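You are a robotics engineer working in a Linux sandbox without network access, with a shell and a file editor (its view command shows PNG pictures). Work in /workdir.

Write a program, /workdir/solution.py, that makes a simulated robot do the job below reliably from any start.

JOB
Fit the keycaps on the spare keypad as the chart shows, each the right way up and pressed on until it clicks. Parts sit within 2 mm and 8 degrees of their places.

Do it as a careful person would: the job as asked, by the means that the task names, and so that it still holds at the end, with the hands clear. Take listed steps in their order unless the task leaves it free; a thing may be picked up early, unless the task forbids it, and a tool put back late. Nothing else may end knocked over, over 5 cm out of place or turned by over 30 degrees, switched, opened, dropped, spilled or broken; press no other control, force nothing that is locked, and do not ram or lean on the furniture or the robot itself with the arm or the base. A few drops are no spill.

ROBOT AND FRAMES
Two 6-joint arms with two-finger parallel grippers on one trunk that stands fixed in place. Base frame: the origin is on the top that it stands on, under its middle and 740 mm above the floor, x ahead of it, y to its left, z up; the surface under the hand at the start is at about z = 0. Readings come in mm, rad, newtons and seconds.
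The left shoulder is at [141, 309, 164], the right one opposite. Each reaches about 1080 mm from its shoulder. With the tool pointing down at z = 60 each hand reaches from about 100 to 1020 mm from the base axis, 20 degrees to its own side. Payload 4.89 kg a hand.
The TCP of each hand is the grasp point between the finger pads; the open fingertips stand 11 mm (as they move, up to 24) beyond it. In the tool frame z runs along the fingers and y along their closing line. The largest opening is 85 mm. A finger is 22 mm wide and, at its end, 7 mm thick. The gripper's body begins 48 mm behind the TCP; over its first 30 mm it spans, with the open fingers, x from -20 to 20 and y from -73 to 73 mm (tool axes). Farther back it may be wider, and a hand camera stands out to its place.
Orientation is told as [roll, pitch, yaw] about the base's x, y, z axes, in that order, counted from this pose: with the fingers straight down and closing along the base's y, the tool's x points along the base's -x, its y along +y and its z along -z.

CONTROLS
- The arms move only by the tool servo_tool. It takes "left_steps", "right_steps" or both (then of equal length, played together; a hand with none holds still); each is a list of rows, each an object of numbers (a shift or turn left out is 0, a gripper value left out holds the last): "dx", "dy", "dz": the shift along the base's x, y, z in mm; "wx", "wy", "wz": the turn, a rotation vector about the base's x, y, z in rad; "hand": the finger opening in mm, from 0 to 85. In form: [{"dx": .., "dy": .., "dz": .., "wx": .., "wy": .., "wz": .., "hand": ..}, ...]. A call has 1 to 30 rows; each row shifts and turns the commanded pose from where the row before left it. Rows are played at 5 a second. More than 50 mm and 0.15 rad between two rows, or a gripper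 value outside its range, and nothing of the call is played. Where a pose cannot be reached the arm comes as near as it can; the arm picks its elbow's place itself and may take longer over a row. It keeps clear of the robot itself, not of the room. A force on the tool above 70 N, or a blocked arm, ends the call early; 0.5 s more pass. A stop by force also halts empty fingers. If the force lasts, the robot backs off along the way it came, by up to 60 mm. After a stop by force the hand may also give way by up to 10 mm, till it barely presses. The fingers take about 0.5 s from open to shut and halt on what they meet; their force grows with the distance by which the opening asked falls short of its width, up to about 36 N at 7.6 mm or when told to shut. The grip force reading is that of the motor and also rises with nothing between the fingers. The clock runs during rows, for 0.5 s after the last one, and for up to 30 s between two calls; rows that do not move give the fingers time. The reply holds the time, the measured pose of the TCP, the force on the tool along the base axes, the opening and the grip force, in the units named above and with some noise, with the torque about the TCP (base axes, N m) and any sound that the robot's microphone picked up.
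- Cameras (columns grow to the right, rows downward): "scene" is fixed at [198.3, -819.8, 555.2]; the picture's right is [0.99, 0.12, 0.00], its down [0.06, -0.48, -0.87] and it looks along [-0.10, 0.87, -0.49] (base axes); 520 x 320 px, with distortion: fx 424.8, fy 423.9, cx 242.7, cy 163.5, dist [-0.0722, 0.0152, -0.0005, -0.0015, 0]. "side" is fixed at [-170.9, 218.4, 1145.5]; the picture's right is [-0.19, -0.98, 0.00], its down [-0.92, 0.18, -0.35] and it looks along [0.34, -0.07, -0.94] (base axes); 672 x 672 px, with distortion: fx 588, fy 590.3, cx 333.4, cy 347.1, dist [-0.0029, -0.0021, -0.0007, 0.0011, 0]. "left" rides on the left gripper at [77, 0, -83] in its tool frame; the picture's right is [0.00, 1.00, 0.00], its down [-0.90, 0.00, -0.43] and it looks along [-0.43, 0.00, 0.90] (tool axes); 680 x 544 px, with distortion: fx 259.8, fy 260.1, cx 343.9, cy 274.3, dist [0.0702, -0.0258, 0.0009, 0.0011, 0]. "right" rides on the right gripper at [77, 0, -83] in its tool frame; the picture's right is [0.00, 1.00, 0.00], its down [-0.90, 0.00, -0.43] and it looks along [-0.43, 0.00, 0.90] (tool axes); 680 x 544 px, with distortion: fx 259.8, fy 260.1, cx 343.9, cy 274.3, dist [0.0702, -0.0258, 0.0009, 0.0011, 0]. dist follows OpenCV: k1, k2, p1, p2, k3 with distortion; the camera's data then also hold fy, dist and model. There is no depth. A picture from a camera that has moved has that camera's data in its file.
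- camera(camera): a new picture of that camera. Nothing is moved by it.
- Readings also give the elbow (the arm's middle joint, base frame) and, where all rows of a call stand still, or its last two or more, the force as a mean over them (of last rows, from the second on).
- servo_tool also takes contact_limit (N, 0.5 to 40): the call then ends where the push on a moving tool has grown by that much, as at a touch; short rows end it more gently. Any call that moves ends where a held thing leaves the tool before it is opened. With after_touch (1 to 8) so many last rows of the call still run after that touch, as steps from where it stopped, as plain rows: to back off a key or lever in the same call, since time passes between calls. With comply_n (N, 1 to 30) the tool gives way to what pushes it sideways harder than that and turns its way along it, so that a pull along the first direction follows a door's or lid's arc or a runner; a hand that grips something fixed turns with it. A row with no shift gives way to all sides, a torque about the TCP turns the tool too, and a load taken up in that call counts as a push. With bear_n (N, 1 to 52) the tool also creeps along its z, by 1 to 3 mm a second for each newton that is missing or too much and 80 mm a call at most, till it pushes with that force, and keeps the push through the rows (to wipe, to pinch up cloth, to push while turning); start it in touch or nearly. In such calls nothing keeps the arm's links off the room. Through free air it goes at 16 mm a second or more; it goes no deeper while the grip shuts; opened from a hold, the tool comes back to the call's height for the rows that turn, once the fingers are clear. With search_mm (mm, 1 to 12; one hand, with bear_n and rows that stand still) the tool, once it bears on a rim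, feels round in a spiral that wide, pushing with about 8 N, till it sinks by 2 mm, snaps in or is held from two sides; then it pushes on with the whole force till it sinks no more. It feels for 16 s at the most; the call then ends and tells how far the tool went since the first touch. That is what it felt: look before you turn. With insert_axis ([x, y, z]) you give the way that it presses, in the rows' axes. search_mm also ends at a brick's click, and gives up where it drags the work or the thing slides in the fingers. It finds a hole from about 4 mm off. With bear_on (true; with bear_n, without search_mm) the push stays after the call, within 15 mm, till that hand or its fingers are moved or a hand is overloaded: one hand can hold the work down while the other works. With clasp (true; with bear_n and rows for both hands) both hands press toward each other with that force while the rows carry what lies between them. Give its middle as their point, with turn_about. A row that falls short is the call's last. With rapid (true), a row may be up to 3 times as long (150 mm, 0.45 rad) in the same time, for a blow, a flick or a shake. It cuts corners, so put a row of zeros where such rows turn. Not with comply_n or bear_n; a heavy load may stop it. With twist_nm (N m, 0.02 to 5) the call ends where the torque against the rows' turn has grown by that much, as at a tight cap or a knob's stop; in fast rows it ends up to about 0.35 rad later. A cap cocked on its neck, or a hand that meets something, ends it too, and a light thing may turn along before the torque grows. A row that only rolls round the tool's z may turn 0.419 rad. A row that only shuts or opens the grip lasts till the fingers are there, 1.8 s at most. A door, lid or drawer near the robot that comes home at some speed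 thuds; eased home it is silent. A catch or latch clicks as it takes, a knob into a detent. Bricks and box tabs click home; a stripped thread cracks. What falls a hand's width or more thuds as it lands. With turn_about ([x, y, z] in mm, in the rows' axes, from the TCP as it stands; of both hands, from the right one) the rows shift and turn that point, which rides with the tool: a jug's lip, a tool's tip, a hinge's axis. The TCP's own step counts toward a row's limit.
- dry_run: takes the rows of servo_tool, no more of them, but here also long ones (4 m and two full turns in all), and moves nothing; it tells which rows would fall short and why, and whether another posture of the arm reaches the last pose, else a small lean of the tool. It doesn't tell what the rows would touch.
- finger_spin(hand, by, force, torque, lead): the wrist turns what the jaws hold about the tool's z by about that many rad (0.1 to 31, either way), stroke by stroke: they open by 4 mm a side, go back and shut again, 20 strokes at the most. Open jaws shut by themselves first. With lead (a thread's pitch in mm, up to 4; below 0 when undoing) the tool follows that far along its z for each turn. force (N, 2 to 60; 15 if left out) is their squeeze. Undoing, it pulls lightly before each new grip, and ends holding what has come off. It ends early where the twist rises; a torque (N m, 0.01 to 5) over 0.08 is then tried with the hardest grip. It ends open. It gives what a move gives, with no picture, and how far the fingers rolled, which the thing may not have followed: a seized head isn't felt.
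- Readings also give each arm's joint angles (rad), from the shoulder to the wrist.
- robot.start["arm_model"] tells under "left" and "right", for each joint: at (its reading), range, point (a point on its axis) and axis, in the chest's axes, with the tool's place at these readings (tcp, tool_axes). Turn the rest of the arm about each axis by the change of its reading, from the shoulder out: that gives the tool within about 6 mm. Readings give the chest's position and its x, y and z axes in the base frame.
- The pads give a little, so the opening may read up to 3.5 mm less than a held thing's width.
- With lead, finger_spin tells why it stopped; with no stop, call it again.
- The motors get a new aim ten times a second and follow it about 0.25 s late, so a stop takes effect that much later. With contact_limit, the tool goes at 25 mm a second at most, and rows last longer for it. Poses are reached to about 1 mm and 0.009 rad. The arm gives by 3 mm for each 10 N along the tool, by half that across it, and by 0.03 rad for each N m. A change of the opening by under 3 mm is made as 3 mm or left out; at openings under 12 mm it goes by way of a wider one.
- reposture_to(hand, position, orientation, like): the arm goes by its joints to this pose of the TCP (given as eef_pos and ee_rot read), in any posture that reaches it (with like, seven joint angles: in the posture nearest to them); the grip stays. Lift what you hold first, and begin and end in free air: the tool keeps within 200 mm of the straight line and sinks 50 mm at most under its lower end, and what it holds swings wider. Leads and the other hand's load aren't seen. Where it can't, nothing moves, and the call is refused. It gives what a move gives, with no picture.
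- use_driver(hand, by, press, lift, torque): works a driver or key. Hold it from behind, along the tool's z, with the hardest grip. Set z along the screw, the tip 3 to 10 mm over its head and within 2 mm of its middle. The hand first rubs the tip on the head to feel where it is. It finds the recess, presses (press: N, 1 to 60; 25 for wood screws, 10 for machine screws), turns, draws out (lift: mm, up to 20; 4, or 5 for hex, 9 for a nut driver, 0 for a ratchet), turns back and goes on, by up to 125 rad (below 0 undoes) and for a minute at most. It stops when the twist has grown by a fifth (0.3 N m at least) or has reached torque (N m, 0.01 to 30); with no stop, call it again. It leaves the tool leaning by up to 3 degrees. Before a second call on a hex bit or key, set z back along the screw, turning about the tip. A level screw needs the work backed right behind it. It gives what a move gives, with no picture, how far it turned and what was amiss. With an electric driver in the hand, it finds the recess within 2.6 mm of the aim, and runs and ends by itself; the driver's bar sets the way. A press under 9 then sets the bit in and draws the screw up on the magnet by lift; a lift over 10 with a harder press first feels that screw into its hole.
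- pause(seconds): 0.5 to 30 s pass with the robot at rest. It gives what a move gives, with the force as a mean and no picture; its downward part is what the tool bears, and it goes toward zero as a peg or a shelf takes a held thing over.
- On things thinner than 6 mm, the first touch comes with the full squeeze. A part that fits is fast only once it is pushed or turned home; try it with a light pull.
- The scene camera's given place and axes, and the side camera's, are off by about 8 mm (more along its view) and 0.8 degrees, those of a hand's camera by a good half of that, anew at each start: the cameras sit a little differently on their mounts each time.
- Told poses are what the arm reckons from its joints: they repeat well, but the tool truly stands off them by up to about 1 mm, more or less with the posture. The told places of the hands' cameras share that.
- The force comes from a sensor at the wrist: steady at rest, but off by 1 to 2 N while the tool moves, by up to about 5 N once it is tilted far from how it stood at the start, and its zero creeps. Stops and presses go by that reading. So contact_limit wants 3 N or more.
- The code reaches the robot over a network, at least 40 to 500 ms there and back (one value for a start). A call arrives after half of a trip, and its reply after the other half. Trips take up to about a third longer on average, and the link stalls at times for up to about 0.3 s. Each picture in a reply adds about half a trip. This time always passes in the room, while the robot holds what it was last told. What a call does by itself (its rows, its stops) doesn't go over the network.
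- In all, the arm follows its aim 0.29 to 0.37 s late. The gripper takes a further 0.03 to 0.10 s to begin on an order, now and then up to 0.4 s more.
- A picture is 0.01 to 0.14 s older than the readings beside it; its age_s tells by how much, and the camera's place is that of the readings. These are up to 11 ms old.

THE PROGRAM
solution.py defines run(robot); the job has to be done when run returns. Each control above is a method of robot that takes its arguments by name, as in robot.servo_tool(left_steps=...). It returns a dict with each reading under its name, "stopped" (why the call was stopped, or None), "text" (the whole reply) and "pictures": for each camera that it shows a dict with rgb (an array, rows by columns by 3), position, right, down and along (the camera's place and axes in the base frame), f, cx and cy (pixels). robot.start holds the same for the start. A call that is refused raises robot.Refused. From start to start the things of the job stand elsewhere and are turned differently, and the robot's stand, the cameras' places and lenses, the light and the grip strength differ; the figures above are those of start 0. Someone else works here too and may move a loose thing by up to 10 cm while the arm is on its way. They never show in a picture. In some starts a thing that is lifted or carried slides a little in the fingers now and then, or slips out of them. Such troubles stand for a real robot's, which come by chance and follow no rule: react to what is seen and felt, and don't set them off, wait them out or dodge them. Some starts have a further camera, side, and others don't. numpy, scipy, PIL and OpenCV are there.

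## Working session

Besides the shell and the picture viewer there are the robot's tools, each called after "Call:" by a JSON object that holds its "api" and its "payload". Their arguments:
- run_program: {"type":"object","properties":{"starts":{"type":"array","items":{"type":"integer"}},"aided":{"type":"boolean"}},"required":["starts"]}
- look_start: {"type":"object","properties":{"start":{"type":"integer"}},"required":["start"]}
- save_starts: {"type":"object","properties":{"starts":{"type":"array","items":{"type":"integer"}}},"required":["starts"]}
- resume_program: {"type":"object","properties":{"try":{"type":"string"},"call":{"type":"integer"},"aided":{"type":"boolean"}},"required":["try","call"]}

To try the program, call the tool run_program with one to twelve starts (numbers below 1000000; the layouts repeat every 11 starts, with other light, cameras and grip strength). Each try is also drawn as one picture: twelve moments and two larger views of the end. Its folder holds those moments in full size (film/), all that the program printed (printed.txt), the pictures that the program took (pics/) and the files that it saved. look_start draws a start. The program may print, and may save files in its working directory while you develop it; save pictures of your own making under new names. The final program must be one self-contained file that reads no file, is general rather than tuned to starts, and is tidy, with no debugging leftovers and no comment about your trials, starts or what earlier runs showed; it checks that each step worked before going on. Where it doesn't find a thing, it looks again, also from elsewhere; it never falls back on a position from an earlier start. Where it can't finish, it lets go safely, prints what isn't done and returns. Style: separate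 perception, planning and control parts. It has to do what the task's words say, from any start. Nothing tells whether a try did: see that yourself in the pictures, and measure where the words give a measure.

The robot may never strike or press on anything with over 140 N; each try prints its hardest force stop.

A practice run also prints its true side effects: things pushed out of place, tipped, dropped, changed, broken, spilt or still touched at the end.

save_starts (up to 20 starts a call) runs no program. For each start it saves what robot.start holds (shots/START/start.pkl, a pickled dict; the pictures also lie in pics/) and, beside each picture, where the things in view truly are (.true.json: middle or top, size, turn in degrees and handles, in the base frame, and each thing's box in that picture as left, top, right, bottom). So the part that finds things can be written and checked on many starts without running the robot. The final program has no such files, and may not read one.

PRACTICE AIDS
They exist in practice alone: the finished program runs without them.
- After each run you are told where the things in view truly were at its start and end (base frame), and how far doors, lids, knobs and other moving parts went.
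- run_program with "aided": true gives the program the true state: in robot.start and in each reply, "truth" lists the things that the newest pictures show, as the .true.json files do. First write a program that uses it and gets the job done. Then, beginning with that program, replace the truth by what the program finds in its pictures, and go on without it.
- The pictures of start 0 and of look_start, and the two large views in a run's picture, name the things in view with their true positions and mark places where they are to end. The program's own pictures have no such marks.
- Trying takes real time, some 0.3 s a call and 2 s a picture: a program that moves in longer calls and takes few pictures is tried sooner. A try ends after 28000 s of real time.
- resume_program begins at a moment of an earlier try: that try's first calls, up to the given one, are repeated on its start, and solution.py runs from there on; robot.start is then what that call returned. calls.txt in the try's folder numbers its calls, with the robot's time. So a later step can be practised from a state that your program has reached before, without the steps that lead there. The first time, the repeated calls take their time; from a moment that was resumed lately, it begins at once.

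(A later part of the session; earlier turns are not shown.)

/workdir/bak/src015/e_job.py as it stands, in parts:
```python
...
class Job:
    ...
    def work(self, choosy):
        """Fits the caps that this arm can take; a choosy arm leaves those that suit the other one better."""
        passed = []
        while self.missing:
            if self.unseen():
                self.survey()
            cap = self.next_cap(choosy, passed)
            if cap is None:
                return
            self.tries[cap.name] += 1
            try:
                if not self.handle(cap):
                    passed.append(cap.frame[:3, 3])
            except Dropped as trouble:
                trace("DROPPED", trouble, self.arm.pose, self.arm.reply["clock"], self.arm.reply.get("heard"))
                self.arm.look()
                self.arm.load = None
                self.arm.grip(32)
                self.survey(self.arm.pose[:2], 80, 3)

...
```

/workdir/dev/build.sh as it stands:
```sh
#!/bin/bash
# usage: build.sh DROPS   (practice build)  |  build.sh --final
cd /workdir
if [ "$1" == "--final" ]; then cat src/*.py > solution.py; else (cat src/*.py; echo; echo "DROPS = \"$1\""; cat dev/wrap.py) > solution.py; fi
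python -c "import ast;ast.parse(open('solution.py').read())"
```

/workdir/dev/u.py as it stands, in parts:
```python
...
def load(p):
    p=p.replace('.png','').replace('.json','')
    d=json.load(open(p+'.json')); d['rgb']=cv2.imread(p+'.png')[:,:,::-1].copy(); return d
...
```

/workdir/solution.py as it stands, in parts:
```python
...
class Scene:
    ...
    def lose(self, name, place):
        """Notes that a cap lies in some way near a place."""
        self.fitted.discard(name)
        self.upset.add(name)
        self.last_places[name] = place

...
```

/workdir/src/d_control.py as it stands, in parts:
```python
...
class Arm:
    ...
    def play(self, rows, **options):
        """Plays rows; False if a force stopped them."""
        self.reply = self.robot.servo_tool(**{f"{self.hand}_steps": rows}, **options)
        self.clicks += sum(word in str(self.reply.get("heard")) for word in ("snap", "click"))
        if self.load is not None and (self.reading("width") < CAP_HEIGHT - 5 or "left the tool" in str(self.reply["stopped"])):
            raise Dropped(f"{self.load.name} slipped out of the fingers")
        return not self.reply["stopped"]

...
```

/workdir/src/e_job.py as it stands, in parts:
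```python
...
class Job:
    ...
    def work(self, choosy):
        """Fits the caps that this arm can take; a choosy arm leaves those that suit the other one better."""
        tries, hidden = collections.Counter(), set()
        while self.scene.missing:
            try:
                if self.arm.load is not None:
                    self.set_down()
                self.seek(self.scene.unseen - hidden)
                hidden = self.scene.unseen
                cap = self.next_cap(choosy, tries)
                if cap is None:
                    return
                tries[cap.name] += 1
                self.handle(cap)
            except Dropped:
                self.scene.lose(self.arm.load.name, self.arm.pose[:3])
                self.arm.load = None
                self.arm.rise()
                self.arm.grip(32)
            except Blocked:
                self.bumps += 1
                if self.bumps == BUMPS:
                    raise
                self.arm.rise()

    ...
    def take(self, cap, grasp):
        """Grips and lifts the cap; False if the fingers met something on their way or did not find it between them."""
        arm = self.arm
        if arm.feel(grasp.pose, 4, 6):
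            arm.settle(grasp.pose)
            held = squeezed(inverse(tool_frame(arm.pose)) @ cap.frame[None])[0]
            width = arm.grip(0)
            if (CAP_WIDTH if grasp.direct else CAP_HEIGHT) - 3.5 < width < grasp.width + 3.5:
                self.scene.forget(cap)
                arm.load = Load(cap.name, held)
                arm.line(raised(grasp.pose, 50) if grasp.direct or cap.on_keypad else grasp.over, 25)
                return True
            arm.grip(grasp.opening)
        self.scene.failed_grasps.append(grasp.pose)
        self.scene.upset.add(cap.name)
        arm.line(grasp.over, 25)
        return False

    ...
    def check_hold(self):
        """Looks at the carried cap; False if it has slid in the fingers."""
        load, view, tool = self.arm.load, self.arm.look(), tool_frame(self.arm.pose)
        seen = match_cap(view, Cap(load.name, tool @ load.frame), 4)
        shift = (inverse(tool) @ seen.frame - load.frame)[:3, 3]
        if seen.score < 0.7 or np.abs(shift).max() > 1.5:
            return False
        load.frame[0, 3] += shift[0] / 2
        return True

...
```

Call:
{"api": "run_program", "payload": {"starts": [4021,4022,4023,4024,4025,4026,4027,4028,4029,4030,4031]}}

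```text
start 4021: the program ran to its end; ended at 914 s after 659 calls; force stops 0; side effects: none; picture: runs/030_start4021/film.png
truly, at the start (base frame, mm): seven keycap middle [43.0, -193.0, 7.0], turned -28.0 degrees; eight keycap middle [44.0, 172.0, 7.0], turned -78.0 degrees; nine keycap middle [71.0, -87.0, 7.0], turned -141.0 degrees; four keycap middle [126.0, 226.0, 7.0], turned 44.0 degrees; five keycap middle [-5.0, -209.0, 7.0], turned 153.0 degrees; six keycap middle [-26.0, 93.0, 7.0], turned -80.0 degrees; one keycap middle [112.0, 296.0, 7.0], turned -137.0 degrees; two keycap middle [-13.0, -330.0, 7.0], turned 31.0 degrees; three keycap middle [97.0, 106.0, 7.0], turned -49.0 degrees; clear keycap middle [227.0, 189.0, 7.0], turned 100.0 degrees; delete keycap middle [169.0, -305.0, 7.0], turned 154.0 degrees; double zero keycap middle [97.0, -239.0, 7.0], turned 94.0 degrees; zero keycap middle [294.0, 216.0, 7.0], turned -118.0 degrees; enter keycap middle [137.0, -153.0, 7.0], turned 12.0 degrees; keypad chart middle [395.0, -84.0, 133.0], turned -73.0 degrees
truly, at the end (base frame, mm): seven keycap middle [206.0, 30.0, 33.0], turned -89.0 degrees; eight keycap middle [206.0, 4.0, 33.0], turned -89.0 degrees; nine keycap middle [206.0, -20.0, 33.0], turned -90.0 degrees; four keycap middle [181.0, 30.0, 33.0], turned -90.0 degrees; five keycap middle [181.0, 5.0, 33.0], turned -89.0 degrees; six keycap middle [181.0, -21.0, 33.0], turned -88.0 degrees; one keycap middle [156.0, 29.0, 33.0], turned -88.0 degrees; two keycap middle [156.0, 5.0, 33.0], turned -90.0 degrees; three keycap middle [156.0, -21.0, 33.0], turned -91.0 degrees; clear keycap middle [206.0, -46.0, 33.0], turned -90.0 degrees; delete keycap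 middle [181.0, -45.0, 33.0], turned -90.0 degrees; double zero keycap middle [131.0, -21.0, 33.0], turned -89.0 degrees; zero keycap middle [131.0, 17.0, 33.0], turned -89.0 degrees; enter keycap middle [143.0, -45.0, 33.0], turned -90.0 degrees; keypad chart middle [395.0, -84.0, 133.0], turned -73.0 degrees
All keycaps are fitted.

start 4022: the program ran to its end; ended at 787 s after 540 calls; force stops 0; side effects: none; picture: runs/030_start4022/film.png
truly, at the start (base frame, mm): seven keycap middle [3.0, -183.0, 7.0], turned 85.0 degrees; eight keycap middle [81.0, 234.0, 7.0], turned 93.0 degrees; nine keycap middle [231.0, -150.0, 7.0], turned 145.0 degrees; four keycap middle [72.0, 106.0, 7.0], turned -87.0 degrees; five keycap middle [83.0, -270.0, 7.0], turned 179.0 degrees; six keycap middle [-19.0, 199.0, 7.0], turned 44.0 degrees; one keycap middle [217.0, 232.0, 7.0], turned 14.0 degrees; two keycap middle [127.0, -254.0, 7.0], turned 117.0 degrees; three keycap middle [-8.0, 252.0, 7.0], turned 165.0 degrees; clear keycap middle [165.0, 155.0, 7.0], turned 23.0 degrees; delete keycap middle [224.0, -214.0, 7.0], turned 177.0 degrees; double zero keycap middle [98.0, -212.0, 7.0], turned 166.0 degrees; zero keycap middle [223.0, 129.0, 7.0], turned 175.0 degrees; enter keycap middle [319.0, -269.0, 7.0], turned -52.0 degrees; keypad chart middle [438.0, 53.0, 133.0], turned -82.0 degrees
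truly, at the end (base frame, mm): seven keycap middle [206.0, 30.0, 33.0], turned -88.0 degrees; eight keycap middle [206.0, 5.0, 33.0], turned -91.0 degrees; nine keycap middle [206.0, -21.0, 33.0], turned -90.0 degrees; four keycap middle [181.0, 30.0, 33.0], turned -90.0 degrees; five keycap middle [181.0, 4.0, 33.0], turned -91.0 degrees; six keycap middle [181.0, -21.0, 33.0], turned -90.0 degrees; one keycap middle [156.0, 29.0, 33.0], turned -90.0 degrees; two keycap middle [156.0, 5.0, 33.0], turned -90.0 degrees; three keycap middle [156.0, -21.0, 33.0], turned -90.0 degrees; clear keycap middle [206.0, -45.0, 33.0], turned -89.0 degrees; delete keycap middle [181.0, -45.0, 33.0], turned -90.0 degrees; double zero keycap middle [131.0, -21.0, 33.0], turned -90.0 degrees; zero keycap middle [131.0, 17.0, 33.0], turned -90.0 degrees; enter keycap middle [143.0, -46.0, 33.0], turned -89.0 degrees; keypad chart middle [438.0, 53.0, 133.0], turned -82.0 degrees
All keycaps are fitted.

start 4023: the program ran to its end; ended at 734 s after 544 calls; force stops 0; side effects: none; picture: runs/030_start4023/film.png
truly, at the start (base frame, mm): seven keycap middle [31.0, -227.0, 7.0], turned -92.0 degrees; eight keycap middle [81.0, 230.0, 7.0], turned -98.0 degrees; nine keycap middle [254.0, -104.0, 7.0], turned -59.0 degrees; four keycap middle [142.0, 239.0, 7.0], turned -31.0 degrees; five keycap middle [261.0, -229.0, 7.0], turned -174.0 degrees; six keycap middle [47.0, 116.0, 7.0], turned -106.0 degrees; one keycap middle [98.0, 169.0, 7.0], turned -142.0 degrees; two keycap middle [133.0, -194.0, 7.0], turned 31.0 degrees; three keycap middle [-21.0, 113.0, 7.0], turned -49.0 degrees; clear keycap middle [242.0, 139.0, 7.0], turned 54.0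 degrees; delete keycap middle [211.0, -121.0, 7.0], turned 99.0 degrees; double zero keycap middle [19.0, -136.0, 7.0], turned -75.0 degrees; zero keycap middle [258.0, 200.0, 7.0], turned 40.0 degrees; enter keycap middle [191.0, -263.0, 7.0], turned -166.0 degrees; keypad chart middle [431.0, -52.0, 133.0], turned -101.0 degrees
truly, at the end (base frame, mm): seven keycap middle [206.0, 30.0, 33.0], turned -90.0 degrees; eight keycap middle [206.0, 4.0, 33.0], turned -90.0 degrees; nine keycap middle [206.0, -21.0, 33.0], turned -89.0 degrees; four keycap middle [181.0, 29.0, 33.0], turned -89.0 degrees; five keycap middle [181.0, 4.0, 33.0], turned -90.0 degrees; six keycap middle [181.0, -20.0, 33.0], turned -90.0 degrees; one keycap middle [156.0, 30.0, 33.0], turned -90.0 degrees; two keycap middle [156.0, 5.0, 33.0], turned -90.0 degrees; three keycap middle [156.0, -21.0, 33.0], turned -90.0 degrees; clear keycap middle [206.0, -46.0, 33.0], turned -90.0 degrees; delete keycap middle [181.0, -45.0, 33.0], turned -90.0 degrees; double zero keycap middle [131.0, -20.0, 33.0], turned -90.0 degrees; zero keycap middle [131.0, 17.0, 33.0], turned -89.0 degrees; enter keycap middle [143.0, -45.0, 33.0], turned -90.0 degrees; keypad chart middle [431.0, -52.0, 133.0], turned -101.0 degrees
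All keycaps are fitted.

start 4024: the program ran to its end; ended at 853 s after 617 calls; force stops 0; side effects: none; picture: runs/030_start4024/film.png
truly, at the start (base frame, mm): seven keycap middle [29.0, -174.0, 7.0], turned -143.0 degrees; eight keycap middle [71.0, 277.0, 7.0], turned 104.0 degrees; nine keycap middle [299.0, -2.0, 7.0], turned 35.0 degrees; four keycap middle [230.0, 238.0, 7.0], turned -99.0 degrees; five keycap middle [71.0, -103.0, 7.0], turned -106.0 degrees; six keycap middle [4.0, 204.0, 7.0], turned 140.0 degrees; one keycap middle [159.0, 310.0, 7.0], turned 177.0 degrees; two keycap middle [96.0, -189.0, 7.0], turned 51.0 degrees; three keycap middle [148.0, 361.0, 7.0], turned 167.0 degrees; clear keycap middle [121.0, 201.0, 7.0], turned -169.0 degrees; delete keycap middle [228.0, -7.0, 7.0], turned 41.0 degrees; double zero keycap middle [61.0, 61.0, 7.0], turned -23.0 degrees; zero keycap middle [214.0, 314.0, 7.0], turned -24.0 degrees; enter keycap middle [224.0, -118.0, 7.0], turned -26.0 degrees; keypad chart middle [461.0, 63.0, 133.0], turned -93.0 degrees
truly, at the end (base frame, mm): seven keycap middle [206.0, 129.0, 33.0], turned -88.0 degrees; eight keycap middle [206.0, 104.0, 33.0], turned -89.0 degrees; nine keycap middle [206.0, 79.0, 33.0], turned -90.0 degrees; four keycap middle [181.0, 130.0, 33.0], turned -89.0 degrees; five keycap middle [181.0, 104.0, 33.0], turned -89.0 degrees; six keycap middle [181.0, 80.0, 33.0], turned -91.0 degrees; one keycap middle [156.0, 129.0, 33.0], turned -91.0 degrees; two keycap middle [156.0, 104.0, 33.0], turned -89.0 degrees; three keycap middle [156.0, 79.0, 33.0], turned -90.0 degrees; clear keycap middle [206.0, 54.0, 33.0], turned -90.0 degrees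; delete keycap middle [181.0, 54.0, 33.0], turned -91.0 degrees; double zero keycap middle [131.0, 80.0, 33.0], turned -90.0 degrees; zero keycap middle [131.0, 117.0, 33.0], turned -90.0 degrees; enter keycap middle [143.0, 54.0, 33.0], turned -89.0 degrees; keypad chart middle [461.0, 63.0, 133.0], turned -93.0 degrees
All keycaps are fitted.

start 4025: the program ran to its end; ended at 1031 s after 600 calls; force stops 0; side effects: none; picture: runs/030_start4025/film.png
truly, at the start (base frame, mm): seven keycap middle [120.0, -162.0, 7.0], turned -74.0 degrees; eight keycap middle [35.0, 313.0, 7.0], turned -51.0 degrees; nine keycap middle [79.0, -127.0, 7.0], turned 57.0 degrees; four keycap middle [84.0, 91.0, 7.0], turned -83.0 degrees; five keycap middle [156.0, -258.0, 7.0], turned -54.0 degrees; six keycap middle [42.0, 69.0, 7.0], turned 176.0 degrees; one keycap middle [116.0, 288.0, 7.0], turned 79.0 degrees; two keycap middle [33.0, -255.0, 7.0], turned -28.0 degrees; three keycap middle [42.0, 258.0, 7.0], turned -100.0 degrees; clear keycap middle [141.0, 122.0, 7.0], turned -1.0 degrees; delete keycap middle [211.0, -243.0, 7.0], turned 1.0 degrees; double zero keycap middle [-32.0, -115.0, 7.0], turned -56.0 degrees; zero keycap middle [214.0, 203.0, 7.0], turned -43.0 degrees; enter keycap middle [246.0, -148.0, 7.0], turned 22.0 degrees; keypad chart middle [447.0, -83.0, 133.0], turned -104.0 degrees
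truly, at the end (base frame, mm): seven keycap middle [206.0, 29.0, 33.0], turned -90.0 degrees; eight keycap middle [206.0, 4.0, 33.0], turned -90.0 degrees; nine keycap middle [206.0, -21.0, 33.0], turned -91.0 degrees; four keycap middle [181.0, 30.0, 33.0], turned -90.0 degrees; five keycap middle [181.0, 5.0, 33.0], turned -91.0 degrees; six keycap middle [181.0, -21.0, 33.0], turned -90.0 degrees; one keycap middle [156.0, 30.0, 33.0], turned -90.0 degrees; two keycap middle [156.0, 5.0, 33.0], turned -91.0 degrees; three keycap middle [156.0, -20.0, 33.0], turned -88.0 degrees; clear keycap middle [206.0, -45.0, 33.0], turned -90.0 degrees; delete keycap middle [181.0, -46.0, 33.0], turned -90.0 degrees; double zero keycap middle [131.0, -20.0, 33.0], turned -89.0 degrees; zero keycap middle [131.0, 17.0, 33.0], turned -90.0 degrees; enter keycap middle [143.0, -46.0, 33.0], turned -90.0 degrees; keypad chart middle [447.0, -83.0, 133.0], turned -104.0 degrees
All keycaps are fitted.

start 4026: the program ran to its end; ended at 968 s after 626 calls; force stops 0; side effects: none; picture: runs/030_start4026/film.png
truly, at the start (base frame, mm): seven keycap middle [26.0, -231.0, 7.0], turned -1.0 degrees; eight keycap middle [-2.0, 303.0, 7.0], turned 102.0 degrees; nine keycap middle [87.0, -132.0, 7.0], turned -67.0 degrees; four keycap middle [186.0, 197.0, 7.0], turned 109.0 degrees; five keycap middle [139.0, -181.0, 7.0], turned -116.0 degrees; six keycap middle [30.0, 154.0, 7.0], turned 24.0 degrees; one keycap middle [218.0, 266.0, 7.0], turned 125.0 degrees; two keycap middle [67.0, -309.0, 7.0], turned 55.0 degrees; three keycap middle [82.0, 201.0, 7.0], turned -124.0 degrees; clear keycap middle [243.0, 98.0, 7.0], turned 63.0 degrees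; delete keycap middle [68.0, -252.0, 7.0], turned 99.0 degrees; double zero keycap middle [130.0, -235.0, 7.0], turned 112.0 degrees; zero keycap middle [345.0, 274.0, 7.0], turned -27.0 degrees; enter keycap middle [234.0, -254.0, 7.0], turned -150.0 degrees; keypad chart middle [449.0, -80.0, 133.0], turned -105.0 degrees
truly, at the end (base frame, mm): seven keycap middle [206.0, 30.0, 33.0], turned -90.0 degrees; eight keycap middle [206.0, 5.0, 33.0], turned -91.0 degrees; nine keycap middle [206.0, -21.0, 33.0], turned -90.0 degrees; four keycap middle [181.0, 30.0, 33.0], turned -90.0 degrees; five keycap middle [181.0, 5.0, 33.0], turned -89.0 degrees; six keycap middle [181.0, -21.0, 33.0], turned -90.0 degrees; one keycap middle [156.0, 30.0, 33.0], turned -90.0 degrees; two keycap middle [156.0, 5.0, 33.0], turned -90.0 degrees; three keycap middle [156.0, -21.0, 33.0], turned -90.0 degrees; clear keycap middle [206.0, -45.0, 33.0], turned -90.0 degrees; delete keycap middle [181.0, -45.0, 33.0], turned -90.0 degrees; double zero keycap middle [131.0, -20.0, 33.0], turned -90.0 degrees; zero keycap middle [131.0, 17.0, 33.0], turned -90.0 degrees; enter keycap middle [143.0, -46.0, 33.0], turned -90.0 degrees; keypad chart middle [449.0, -80.0, 133.0], turned -105.0 degrees
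All keycaps are fitted.

start 4027: the program ran to its end; ended at 782 s after 568 calls; force stops 0; side effects: none; picture: runs/030_start4027/film.png
truly, at the start (base frame, mm): seven keycap middle [12.0, -116.0, 7.0], turned -94.0 degrees; eight keycap middle [142.0, 193.0, 7.0], turned -28.0 degrees; nine keycap middle [124.0, -192.0, 7.0], turned 55.0 degrees; four keycap middle [281.0, 199.0, 7.0], turned -46.0 degrees; five keycap middle [167.0, -249.0, 7.0], turned 145.0 degrees; six keycap middle [56.0, 107.0, 7.0], turned -149.0 degrees; one keycap middle [170.0, 263.0, 7.0], turned 141.0 degrees; two keycap middle [83.0, -259.0, 7.0], turned -153.0 degrees; three keycap middle [-28.0, 74.0, 7.0], turned 124.0 degrees; clear keycap middle [292.0, 44.0, 7.0], turned 79.0 degrees; delete keycap middle [200.0, -204.0, 7.0], turned 179.0 degrees; double zero keycap middle [138.0, -147.0, 7.0], turned 32.0 degrees; zero keycap middle [233.0, 148.0, 7.0], turned 144.0 degrees; enter keycap middle [343.0, -253.0, 7.0], turned 46.0 degrees; keypad chart middle [461.0, 57.0, 133.0], turned -98.0 degrees
truly, at the end (base frame, mm): seven keycap middle [206.0, 29.0, 33.0], turned -91.0 degrees; eight keycap middle [206.0, 4.0, 33.0], turned -90.0 degrees; nine keycap middle [206.0, -20.0, 33.0], turned -90.0 degrees; four keycap middle [181.0, 29.0, 33.0], turned -90.0 degrees; five keycap middle [181.0, 4.0, 33.0], turned -90.0 degrees; six keycap middle [181.0, -20.0, 33.0], turned -90.0 degrees; one keycap middle [156.0, 30.0, 33.0], turned -89.0 degrees; two keycap middle [156.0, 5.0, 33.0], turned -89.0 degrees; three keycap middle [156.0, -21.0, 33.0], turned -88.0 degrees; clear keycap middle [206.0, -46.0, 33.0], turned -90.0 degrees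; delete keycap middle [181.0, -46.0, 33.0], turned -91.0 degrees; double zero keycap middle [131.0, -21.0, 33.0], turned -89.0 degrees; zero keycap middle [131.0, 17.0, 33.0], turned -90.0 degrees; enter keycap middle [143.0, -46.0, 33.0], turned -90.0 degrees; keypad chart middle [461.0, 57.0, 133.0], turned -98.0 degrees
All keycaps are fitted.

start 4028: the program ran to its end; ended at 987 s after 692 calls; force stops 0; side effects: none; picture: runs/030_start4028/film.png
truly, at the start (base frame, mm): seven keycap middle [6.0, -298.0, 7.0], turned -78.0 degrees; eight keycap middle [99.0, 90.0, 7.0], turned 177.0 degrees; nine keycap middle [85.0, -194.0, 7.0], turned -67.0 degrees; four keycap middle [250.0, 192.0, 7.0], turned -104.0 degrees; five keycap middle [165.0, -331.0, 7.0], turned -130.0 degrees; six keycap middle [70.0, -110.0, 7.0], turned 143.0 degrees; one keycap middle [88.0, 173.0, 7.0], turned 60.0 degrees; two keycap middle [175.0, -428.0, 7.0], turned 61.0 degrees; three keycap middle [107.0, 240.0, 7.0], turned -52.0 degrees; clear keycap middle [101.0, 39.0, 7.0], turned -12.0 degrees; delete keycap middle [115.0, -269.0, 7.0], turned -26.0 degrees; double zero keycap middle [-5.0, -148.0, 7.0], turned -79.0 degrees; zero keycap middle [192.0, 124.0, 7.0], turned 137.0 degrees; enter keycap middle [197.0, -258.0, 7.0], turned 28.0 degrees; keypad chart middle [350.0, -175.0, 133.0], turned -84.0 degrees
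truly, at the end (base frame, mm): seven keycap middle [206.0, -71.0, 33.0], turned -90.0 degrees; eight keycap middle [206.0, -95.0, 33.0], turned -90.0 degrees; nine keycap middle [206.0, -120.0, 33.0], turned -89.0 degrees; four keycap middle [181.0, -70.0, 33.0], turned -90.0 degrees; five keycap middle [181.0, -95.0, 33.0], turned -90.0 degrees; six keycap middle [181.0, -121.0, 33.0], turned -90.0 degrees; one keycap middle [156.0, -70.0, 33.0], turned -90.0 degrees; two keycap middle [156.0, -95.0, 33.0], turned -90.0 degrees; three keycap middle [156.0, -121.0, 33.0], turned -91.0 degrees; clear keycap middle [206.0, -146.0, 33.0], turned -90.0 degrees; delete keycap middle [181.0, -145.0, 33.0], turned -91.0 degrees; double zero keycap middle [131.0, -121.0, 33.0], turned -90.0 degrees; zero keycap middle [131.0, -83.0, 33.0], turned -90.0 degrees; enter keycap middle [143.0, -146.0, 33.0], turned -90.0 degrees; keypad chart middle [350.0, -175.0, 133.0], turned -84.0 degrees
All keycaps are fitted.

start 4029: the program ran to its end; ended at 974 s after 587 calls; force stops 0; side effects: none; picture: runs/030_start4029/film.png
truly, at the start (base frame, mm): seven keycap middle [14.0, -269.0, 7.0], turned 150.0 degrees; eight keycap middle [176.0, 262.0, 7.0], turned 110.0 degrees; nine keycap middle [98.0, -85.0, 7.0], turned 3.0 degrees; four keycap middle [245.0, 262.0, 7.0], turned -72.0 degrees; five keycap middle [276.0, -351.0, 7.0], turned -74.0 degrees; six keycap middle [84.0, 140.0, 7.0], turned -41.0 degrees; one keycap middle [48.0, 244.0, 7.0], turned 126.0 degrees; two keycap middle [-32.0, -210.0, 7.0], turned 96.0 degrees; three keycap middle [10.0, 307.0, 7.0], turned 99.0 degrees; clear keycap middle [37.0, 77.0, 7.0], turned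 -52.0 degrees; delete keycap middle [143.0, -223.0, 7.0], turned -87.0 degrees; double zero keycap middle [86.0, -185.0, 7.0], turned -76.0 degrees; zero keycap middle [283.0, 152.0, 7.0], turned -16.0 degrees; enter keycap middle [191.0, -281.0, 7.0], turned -171.0 degrees; keypad chart middle [449.0, 44.0, 133.0], turned -87.0 degrees
truly, at the end (base frame, mm): seven keycap middle [206.0, 30.0, 33.0], turned -90.0 degrees; eight keycap middle [206.0, 4.0, 33.0], turned -90.0 degrees; nine keycap middle [206.0, -20.0, 33.0], turned -90.0 degrees; four keycap middle [181.0, 30.0, 33.0], turned -91.0 degrees; five keycap middle [181.0, 5.0, 33.0], turned -90.0 degrees; six keycap middle [181.0, -21.0, 33.0], turned -90.0 degrees; one keycap middle [156.0, 29.0, 33.0], turned -90.0 degrees; two keycap middle [156.0, 4.0, 33.0], turned -90.0 degrees; three keycap middle [156.0, -20.0, 33.0], turned -89.0 degrees; clear keycap middle [206.0, -45.0, 33.0], turned -90.0 degrees; delete keycap middle [181.0, -46.0, 33.0], turned -91.0 degrees; double zero keycap middle [131.0, -21.0, 33.0], turned -90.0 degrees; zero keycap middle [131.0, 17.0, 33.0], turned -90.0 degrees; enter keycap middle [143.0, -46.0, 33.0], turned -90.0 degrees; keypad chart middle [449.0, 44.0, 133.0], turned -87.0 degrees
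All keycaps are fitted.

start 4030: the program ran to its end; ended at 815 s after 588 calls; force stops 0; side effects: none; picture: runs/030_start4030/film.png
truly, at the start (base frame, mm): seven keycap middle [57.0, -77.0, 7.0], turned -7.0 degrees; eight keycap middle [102.0, 181.0, 7.0], turned -101.0 degrees; nine keycap middle [188.0, -163.0, 7.0], turned -37.0 degrees; four keycap middle [206.0, 224.0, 7.0], turned -81.0 degrees; five keycap middle [168.0, -315.0, 7.0], turned 170.0 degrees; six keycap middle [9.0, 74.0, 7.0], turned 64.0 degrees; one keycap middle [170.0, 266.0, 7.0], turned -114.0 degrees; two keycap middle [48.0, -216.0, 7.0], turned 124.0 degrees; three keycap middle [-1.0, 125.0, 7.0], turned 122.0 degrees; clear keycap middle [73.0, 71.0, 7.0], turned -31.0 degrees; delete keycap middle [248.0, -267.0, 7.0], turned -68.0 degrees; double zero keycap middle [73.0, -123.0, 7.0], turned 141.0 degrees; zero keycap middle [196.0, 126.0, 7.0], turned -110.0 degrees; enter keycap middle [299.0, -206.0, 7.0], turned 176.0 degrees; keypad chart middle [434.0, 31.0, 133.0], turned -93.0 degrees
truly, at the end (base frame, mm): seven keycap middle [206.0, 30.0, 33.0], turned -90.0 degrees; eight keycap middle [206.0, 4.0, 33.0], turned -90.0 degrees; nine keycap middle [206.0, -21.0, 33.0], turned -91.0 degrees; four keycap middle [181.0, 30.0, 33.0], turned -91.0 degrees; five keycap middle [181.0, 5.0, 33.0], turned -90.0 degrees; six keycap middle [181.0, -21.0, 33.0], turned -90.0 degrees; one keycap middle [156.0, 30.0, 33.0], turned -91.0 degrees; two keycap middle [156.0, 4.0, 33.0], turned -89.0 degrees; three keycap middle [156.0, -21.0, 33.0], turned -88.0 degrees; clear keycap middle [206.0, -45.0, 33.0], turned -92.0 degrees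; delete keycap middle [181.0, -45.0, 33.0], turned -91.0 degrees; double zero keycap middle [131.0, -21.0, 33.0], turned -90.0 degrees; zero keycap middle [131.0, 17.0, 33.0], turned -90.0 degrees; enter keycap middle [143.0, -45.0, 33.0], turned -90.0 degrees; keypad chart middle [434.0, 31.0, 133.0], turned -93.0 degrees
All keycaps are fitted.

start 4031: the program ran to its end; ended at 1138 s after 678 calls; force stops 0; side effects: none; picture: runs/030_start4031/film.png
truly, at the start (base frame, mm): seven keycap middle [16.0, -220.0, 7.0], turned -88.0 degrees; eight keycap middle [85.0, 306.0, 7.0], turned 147.0 degrees; nine keycap middle [72.0, -1.0, 7.0], turned 178.0 degrees; four keycap middle [261.0, 288.0, 7.0], turned 116.0 degrees; five keycap middle [212.0, -248.0, 7.0], turned -36.0 degrees; six keycap middle [11.0, 152.0, 7.0], turned -51.0 degrees; one keycap middle [323.0, 281.0, 7.0], turned -29.0 degrees; three keycap middle [99.0, 266.0, 7.0], turned -11.0 degrees; clear keycap middle [164.0, 203.0, 7.0], turned 23.0 degrees; delete keycap middle [61.0, -113.0, 7.0], turned 143.0 degrees; double zero keycap middle [157.0, -131.0, 7.0], turned 48.0 degrees; zero keycap middle [116.0, 123.0, 7.0], turned -63.0 degrees; enter keycap middle [282.0, -133.0, 7.0], turned -138.0 degrees; keypad chart middle [454.0, 23.0, 133.0], turned -99.0 degrees
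truly, at the end (base frame, mm): seven keycap middle [206.0, 30.0, 33.0], turned -90.0 degrees; eight keycap middle [206.0, 4.0, 33.0], turned -90.0 degrees; nine keycap middle [206.0, -21.0, 33.0], turned -91.0 degrees; four keycap middle [181.0, 30.0, 33.0], turned -90.0 degrees; five keycap middle [181.0, 4.0, 33.0], turned -90.0 degrees; six keycap middle [181.0, -21.0, 33.0], turned -89.0 degrees; one keycap middle [156.0, 29.0, 33.0], turned -90.0 degrees; two keycap middle [156.0, 4.0, 33.0], turned -90.0 degrees; three keycap middle [156.0, -20.0, 33.0], turned -90.0 degrees; clear keycap middle [206.0, -46.0, 33.0], turned -90.0 degrees; delete keycap middle [181.0, -45.0, 33.0], turned -90.0 degrees; double zero keycap middle [131.0, -21.0, 33.0], turned -90.0 degrees; zero keycap middle [131.0, 17.0, 33.0], turned -90.0 degrees; enter keycap middle [143.0, -45.0, 33.0], turned -90.0 degrees; keypad chart middle [454.0, 23.0, 133.0], turned -99.0 degrees
All keycaps are fitted.
```

View /workdir/runs/030_start4031/film.png

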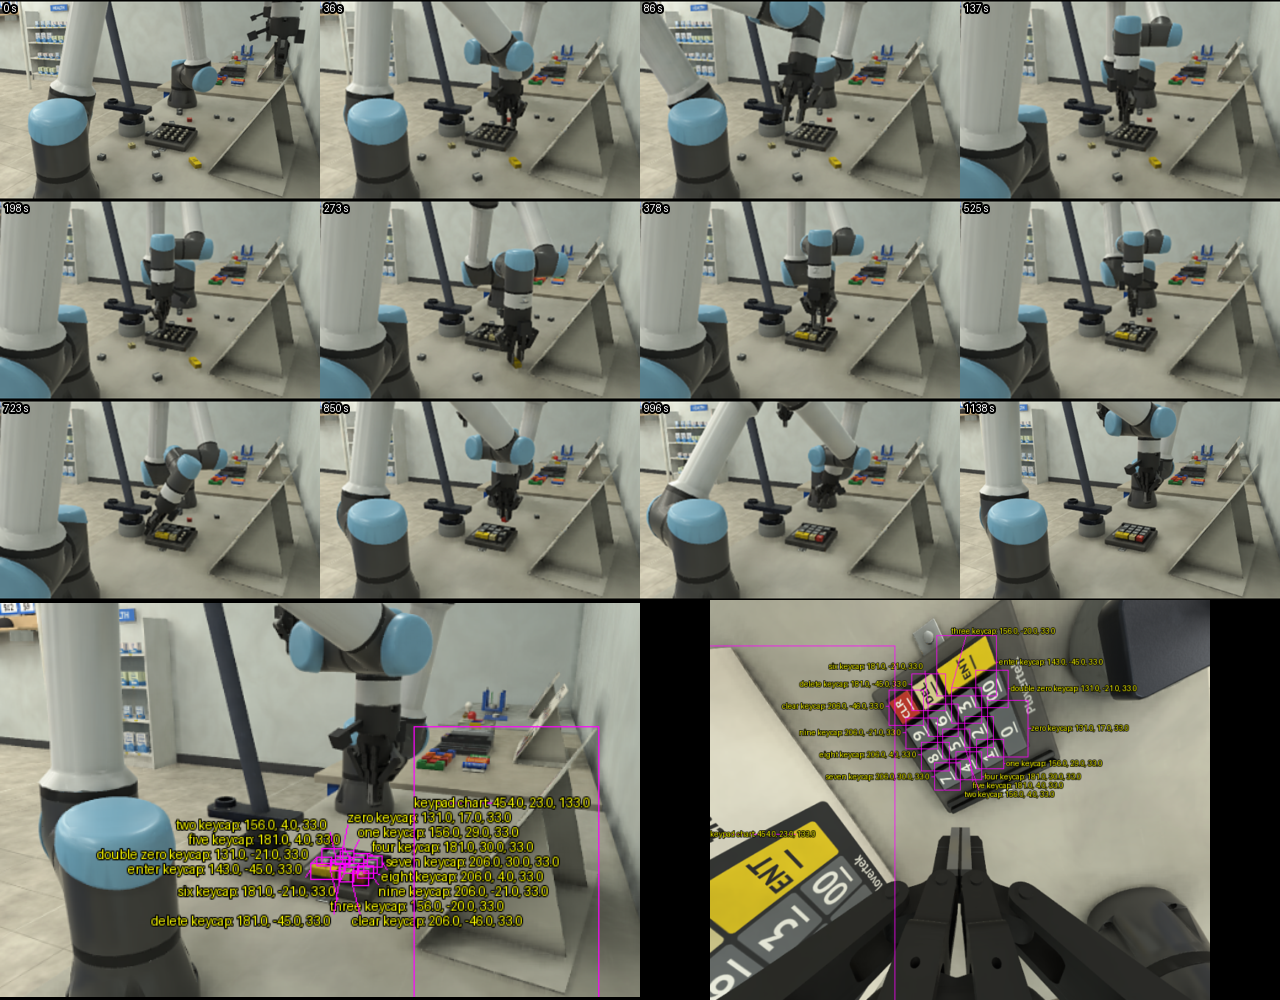

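```bash
cd /workdir && md5sum solution.py && grep -n "trace" solution.py | cut -c1-140; cat > tmp/last.py <<'EOF'
import sys,glob,os,cv2,numpy as np
out=[]
for r in sorted(glob.glob('/workdir/runs/%s_*'%sys.argv[1])):
    f=sorted(glob.glob(r+'/pics/*.png'),key=lambda f:int(os.path.basename(f).split('_')[0]))[-1]
    im=cv2.imread(f)[60:320,200:490].copy(); cv2.putText(im,r.split('start')[-1],(4,18),0,.6,(0,255,255),2); out.append(im)
while len(out)%4: out.append(out[0]*0)
cv2.imwrite('/workdir/tmp/s.png',np.vstack([np.hstack(out[i:i+4]) for i in range(0,len(out),4)]))
EOF
python tmp/last.py 030
```

```text
8629c4a01c25f90e433b9f77730e8448  solution.py
748:        return np.hypot(*offset[:2, 3]) < 3 and abs(offset[2, 3]) < 5.5 and np.trace(offset[:3, :3]) > 2.9
```

View /workdir/tmp/s.png

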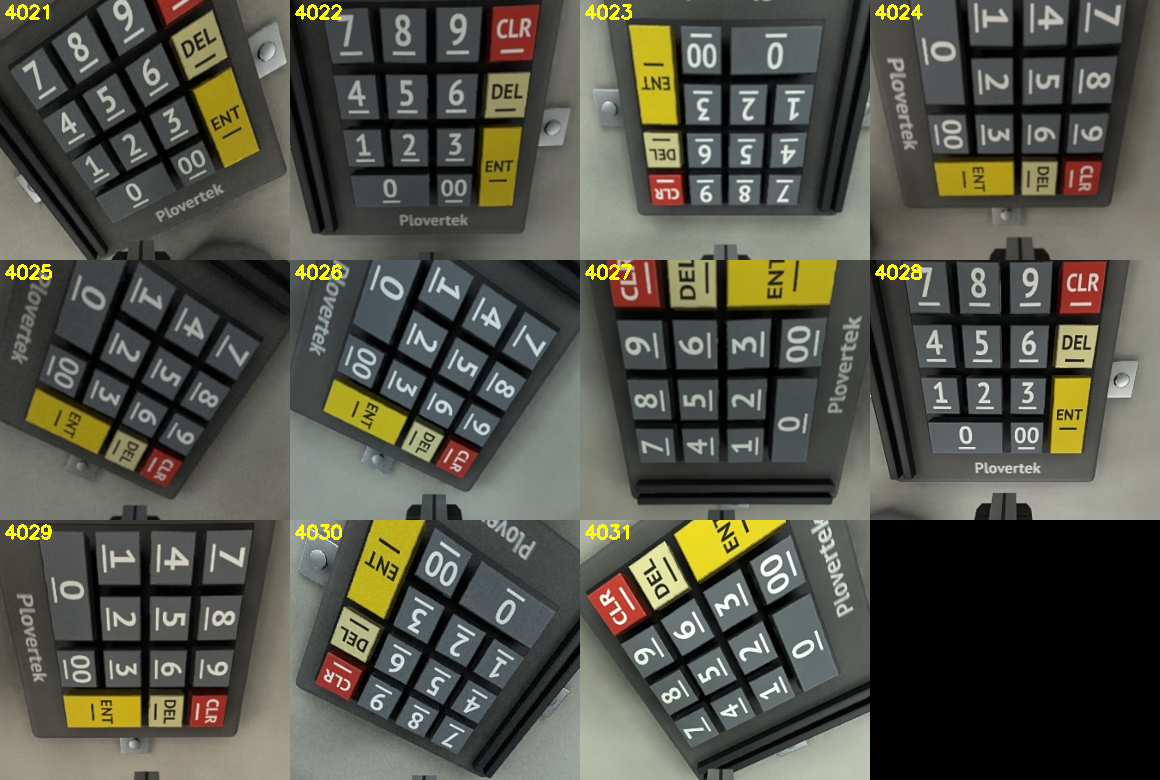

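```bash
cd /workdir && python - <<'EOF'
p='src/e_job.py'; s=open(p).read()
for old,new in [
('''            except Dropped:
                self.scene.lose(''','''            except Dropped as trouble:
                print(f"{trouble}; looking for it.")
                self.scene.lose('''),
('''            except Blocked:
                self.bumps += 1''','''            except Blocked as trouble:
                print(f"The arm met something ({trouble}); backing off.")
                self.bumps += 1'''),
('''        if seen.score < 0.7 or np.abs(shift).max() > 1.5:
            return False''','''        if seen.score < 0.7 or np.abs(shift).max() > 1.5:
            print(f"Cap {load.name} sits wrongly in the fingers; taking it anew.")
            return False'''),
('''        self.scene.failed_grasps.append(grasp.pose)
''','''        print(f"Cap {cap.name} was not gripped; looking at it again.")
        self.scene.failed_grasps.append(grasp.pose)
'''),
]:
    assert s.count(old)==1,old; s=s.replace(old,new)
open(p,'w').write(s)
p='src/d_control.py'; s=open(p).read()
old='f"{self.load.name} slipped out of the fingers"'; assert old in s
open(p,'w').write(s.replace(old,'f"Cap {self.load.name} slipped out of the fingers"'))
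EOF
dev/build.sh --final; diff <(cat bak/src030/*.py) solution.py; cp -r src bak/src031; md5sum solution.py
```

```text
1350c1350
<             raise Dropped(f"{self.load.name} slipped out of the fingers")
---
>             raise Dropped(f"Cap {self.load.name} slipped out of the fingers")
1642c1642,1643
<             except Dropped:
---
>             except Dropped as trouble:
>                 print(f"{trouble}; looking for it.")
1647c1648,1649
<             except Blocked:
---
>             except Blocked as trouble:
>                 print(f"The arm met something ({trouble}); backing off.")
1740a1743
>         print(f"Cap {cap.name} was not gripped; looking at it again.")
1780a1784
>             print(f"Cap {load.name} sits wrongly in the fingers; taking it anew.")
ae58412c3ae08d6f9a81db171eb1d5f0  solution.py
```

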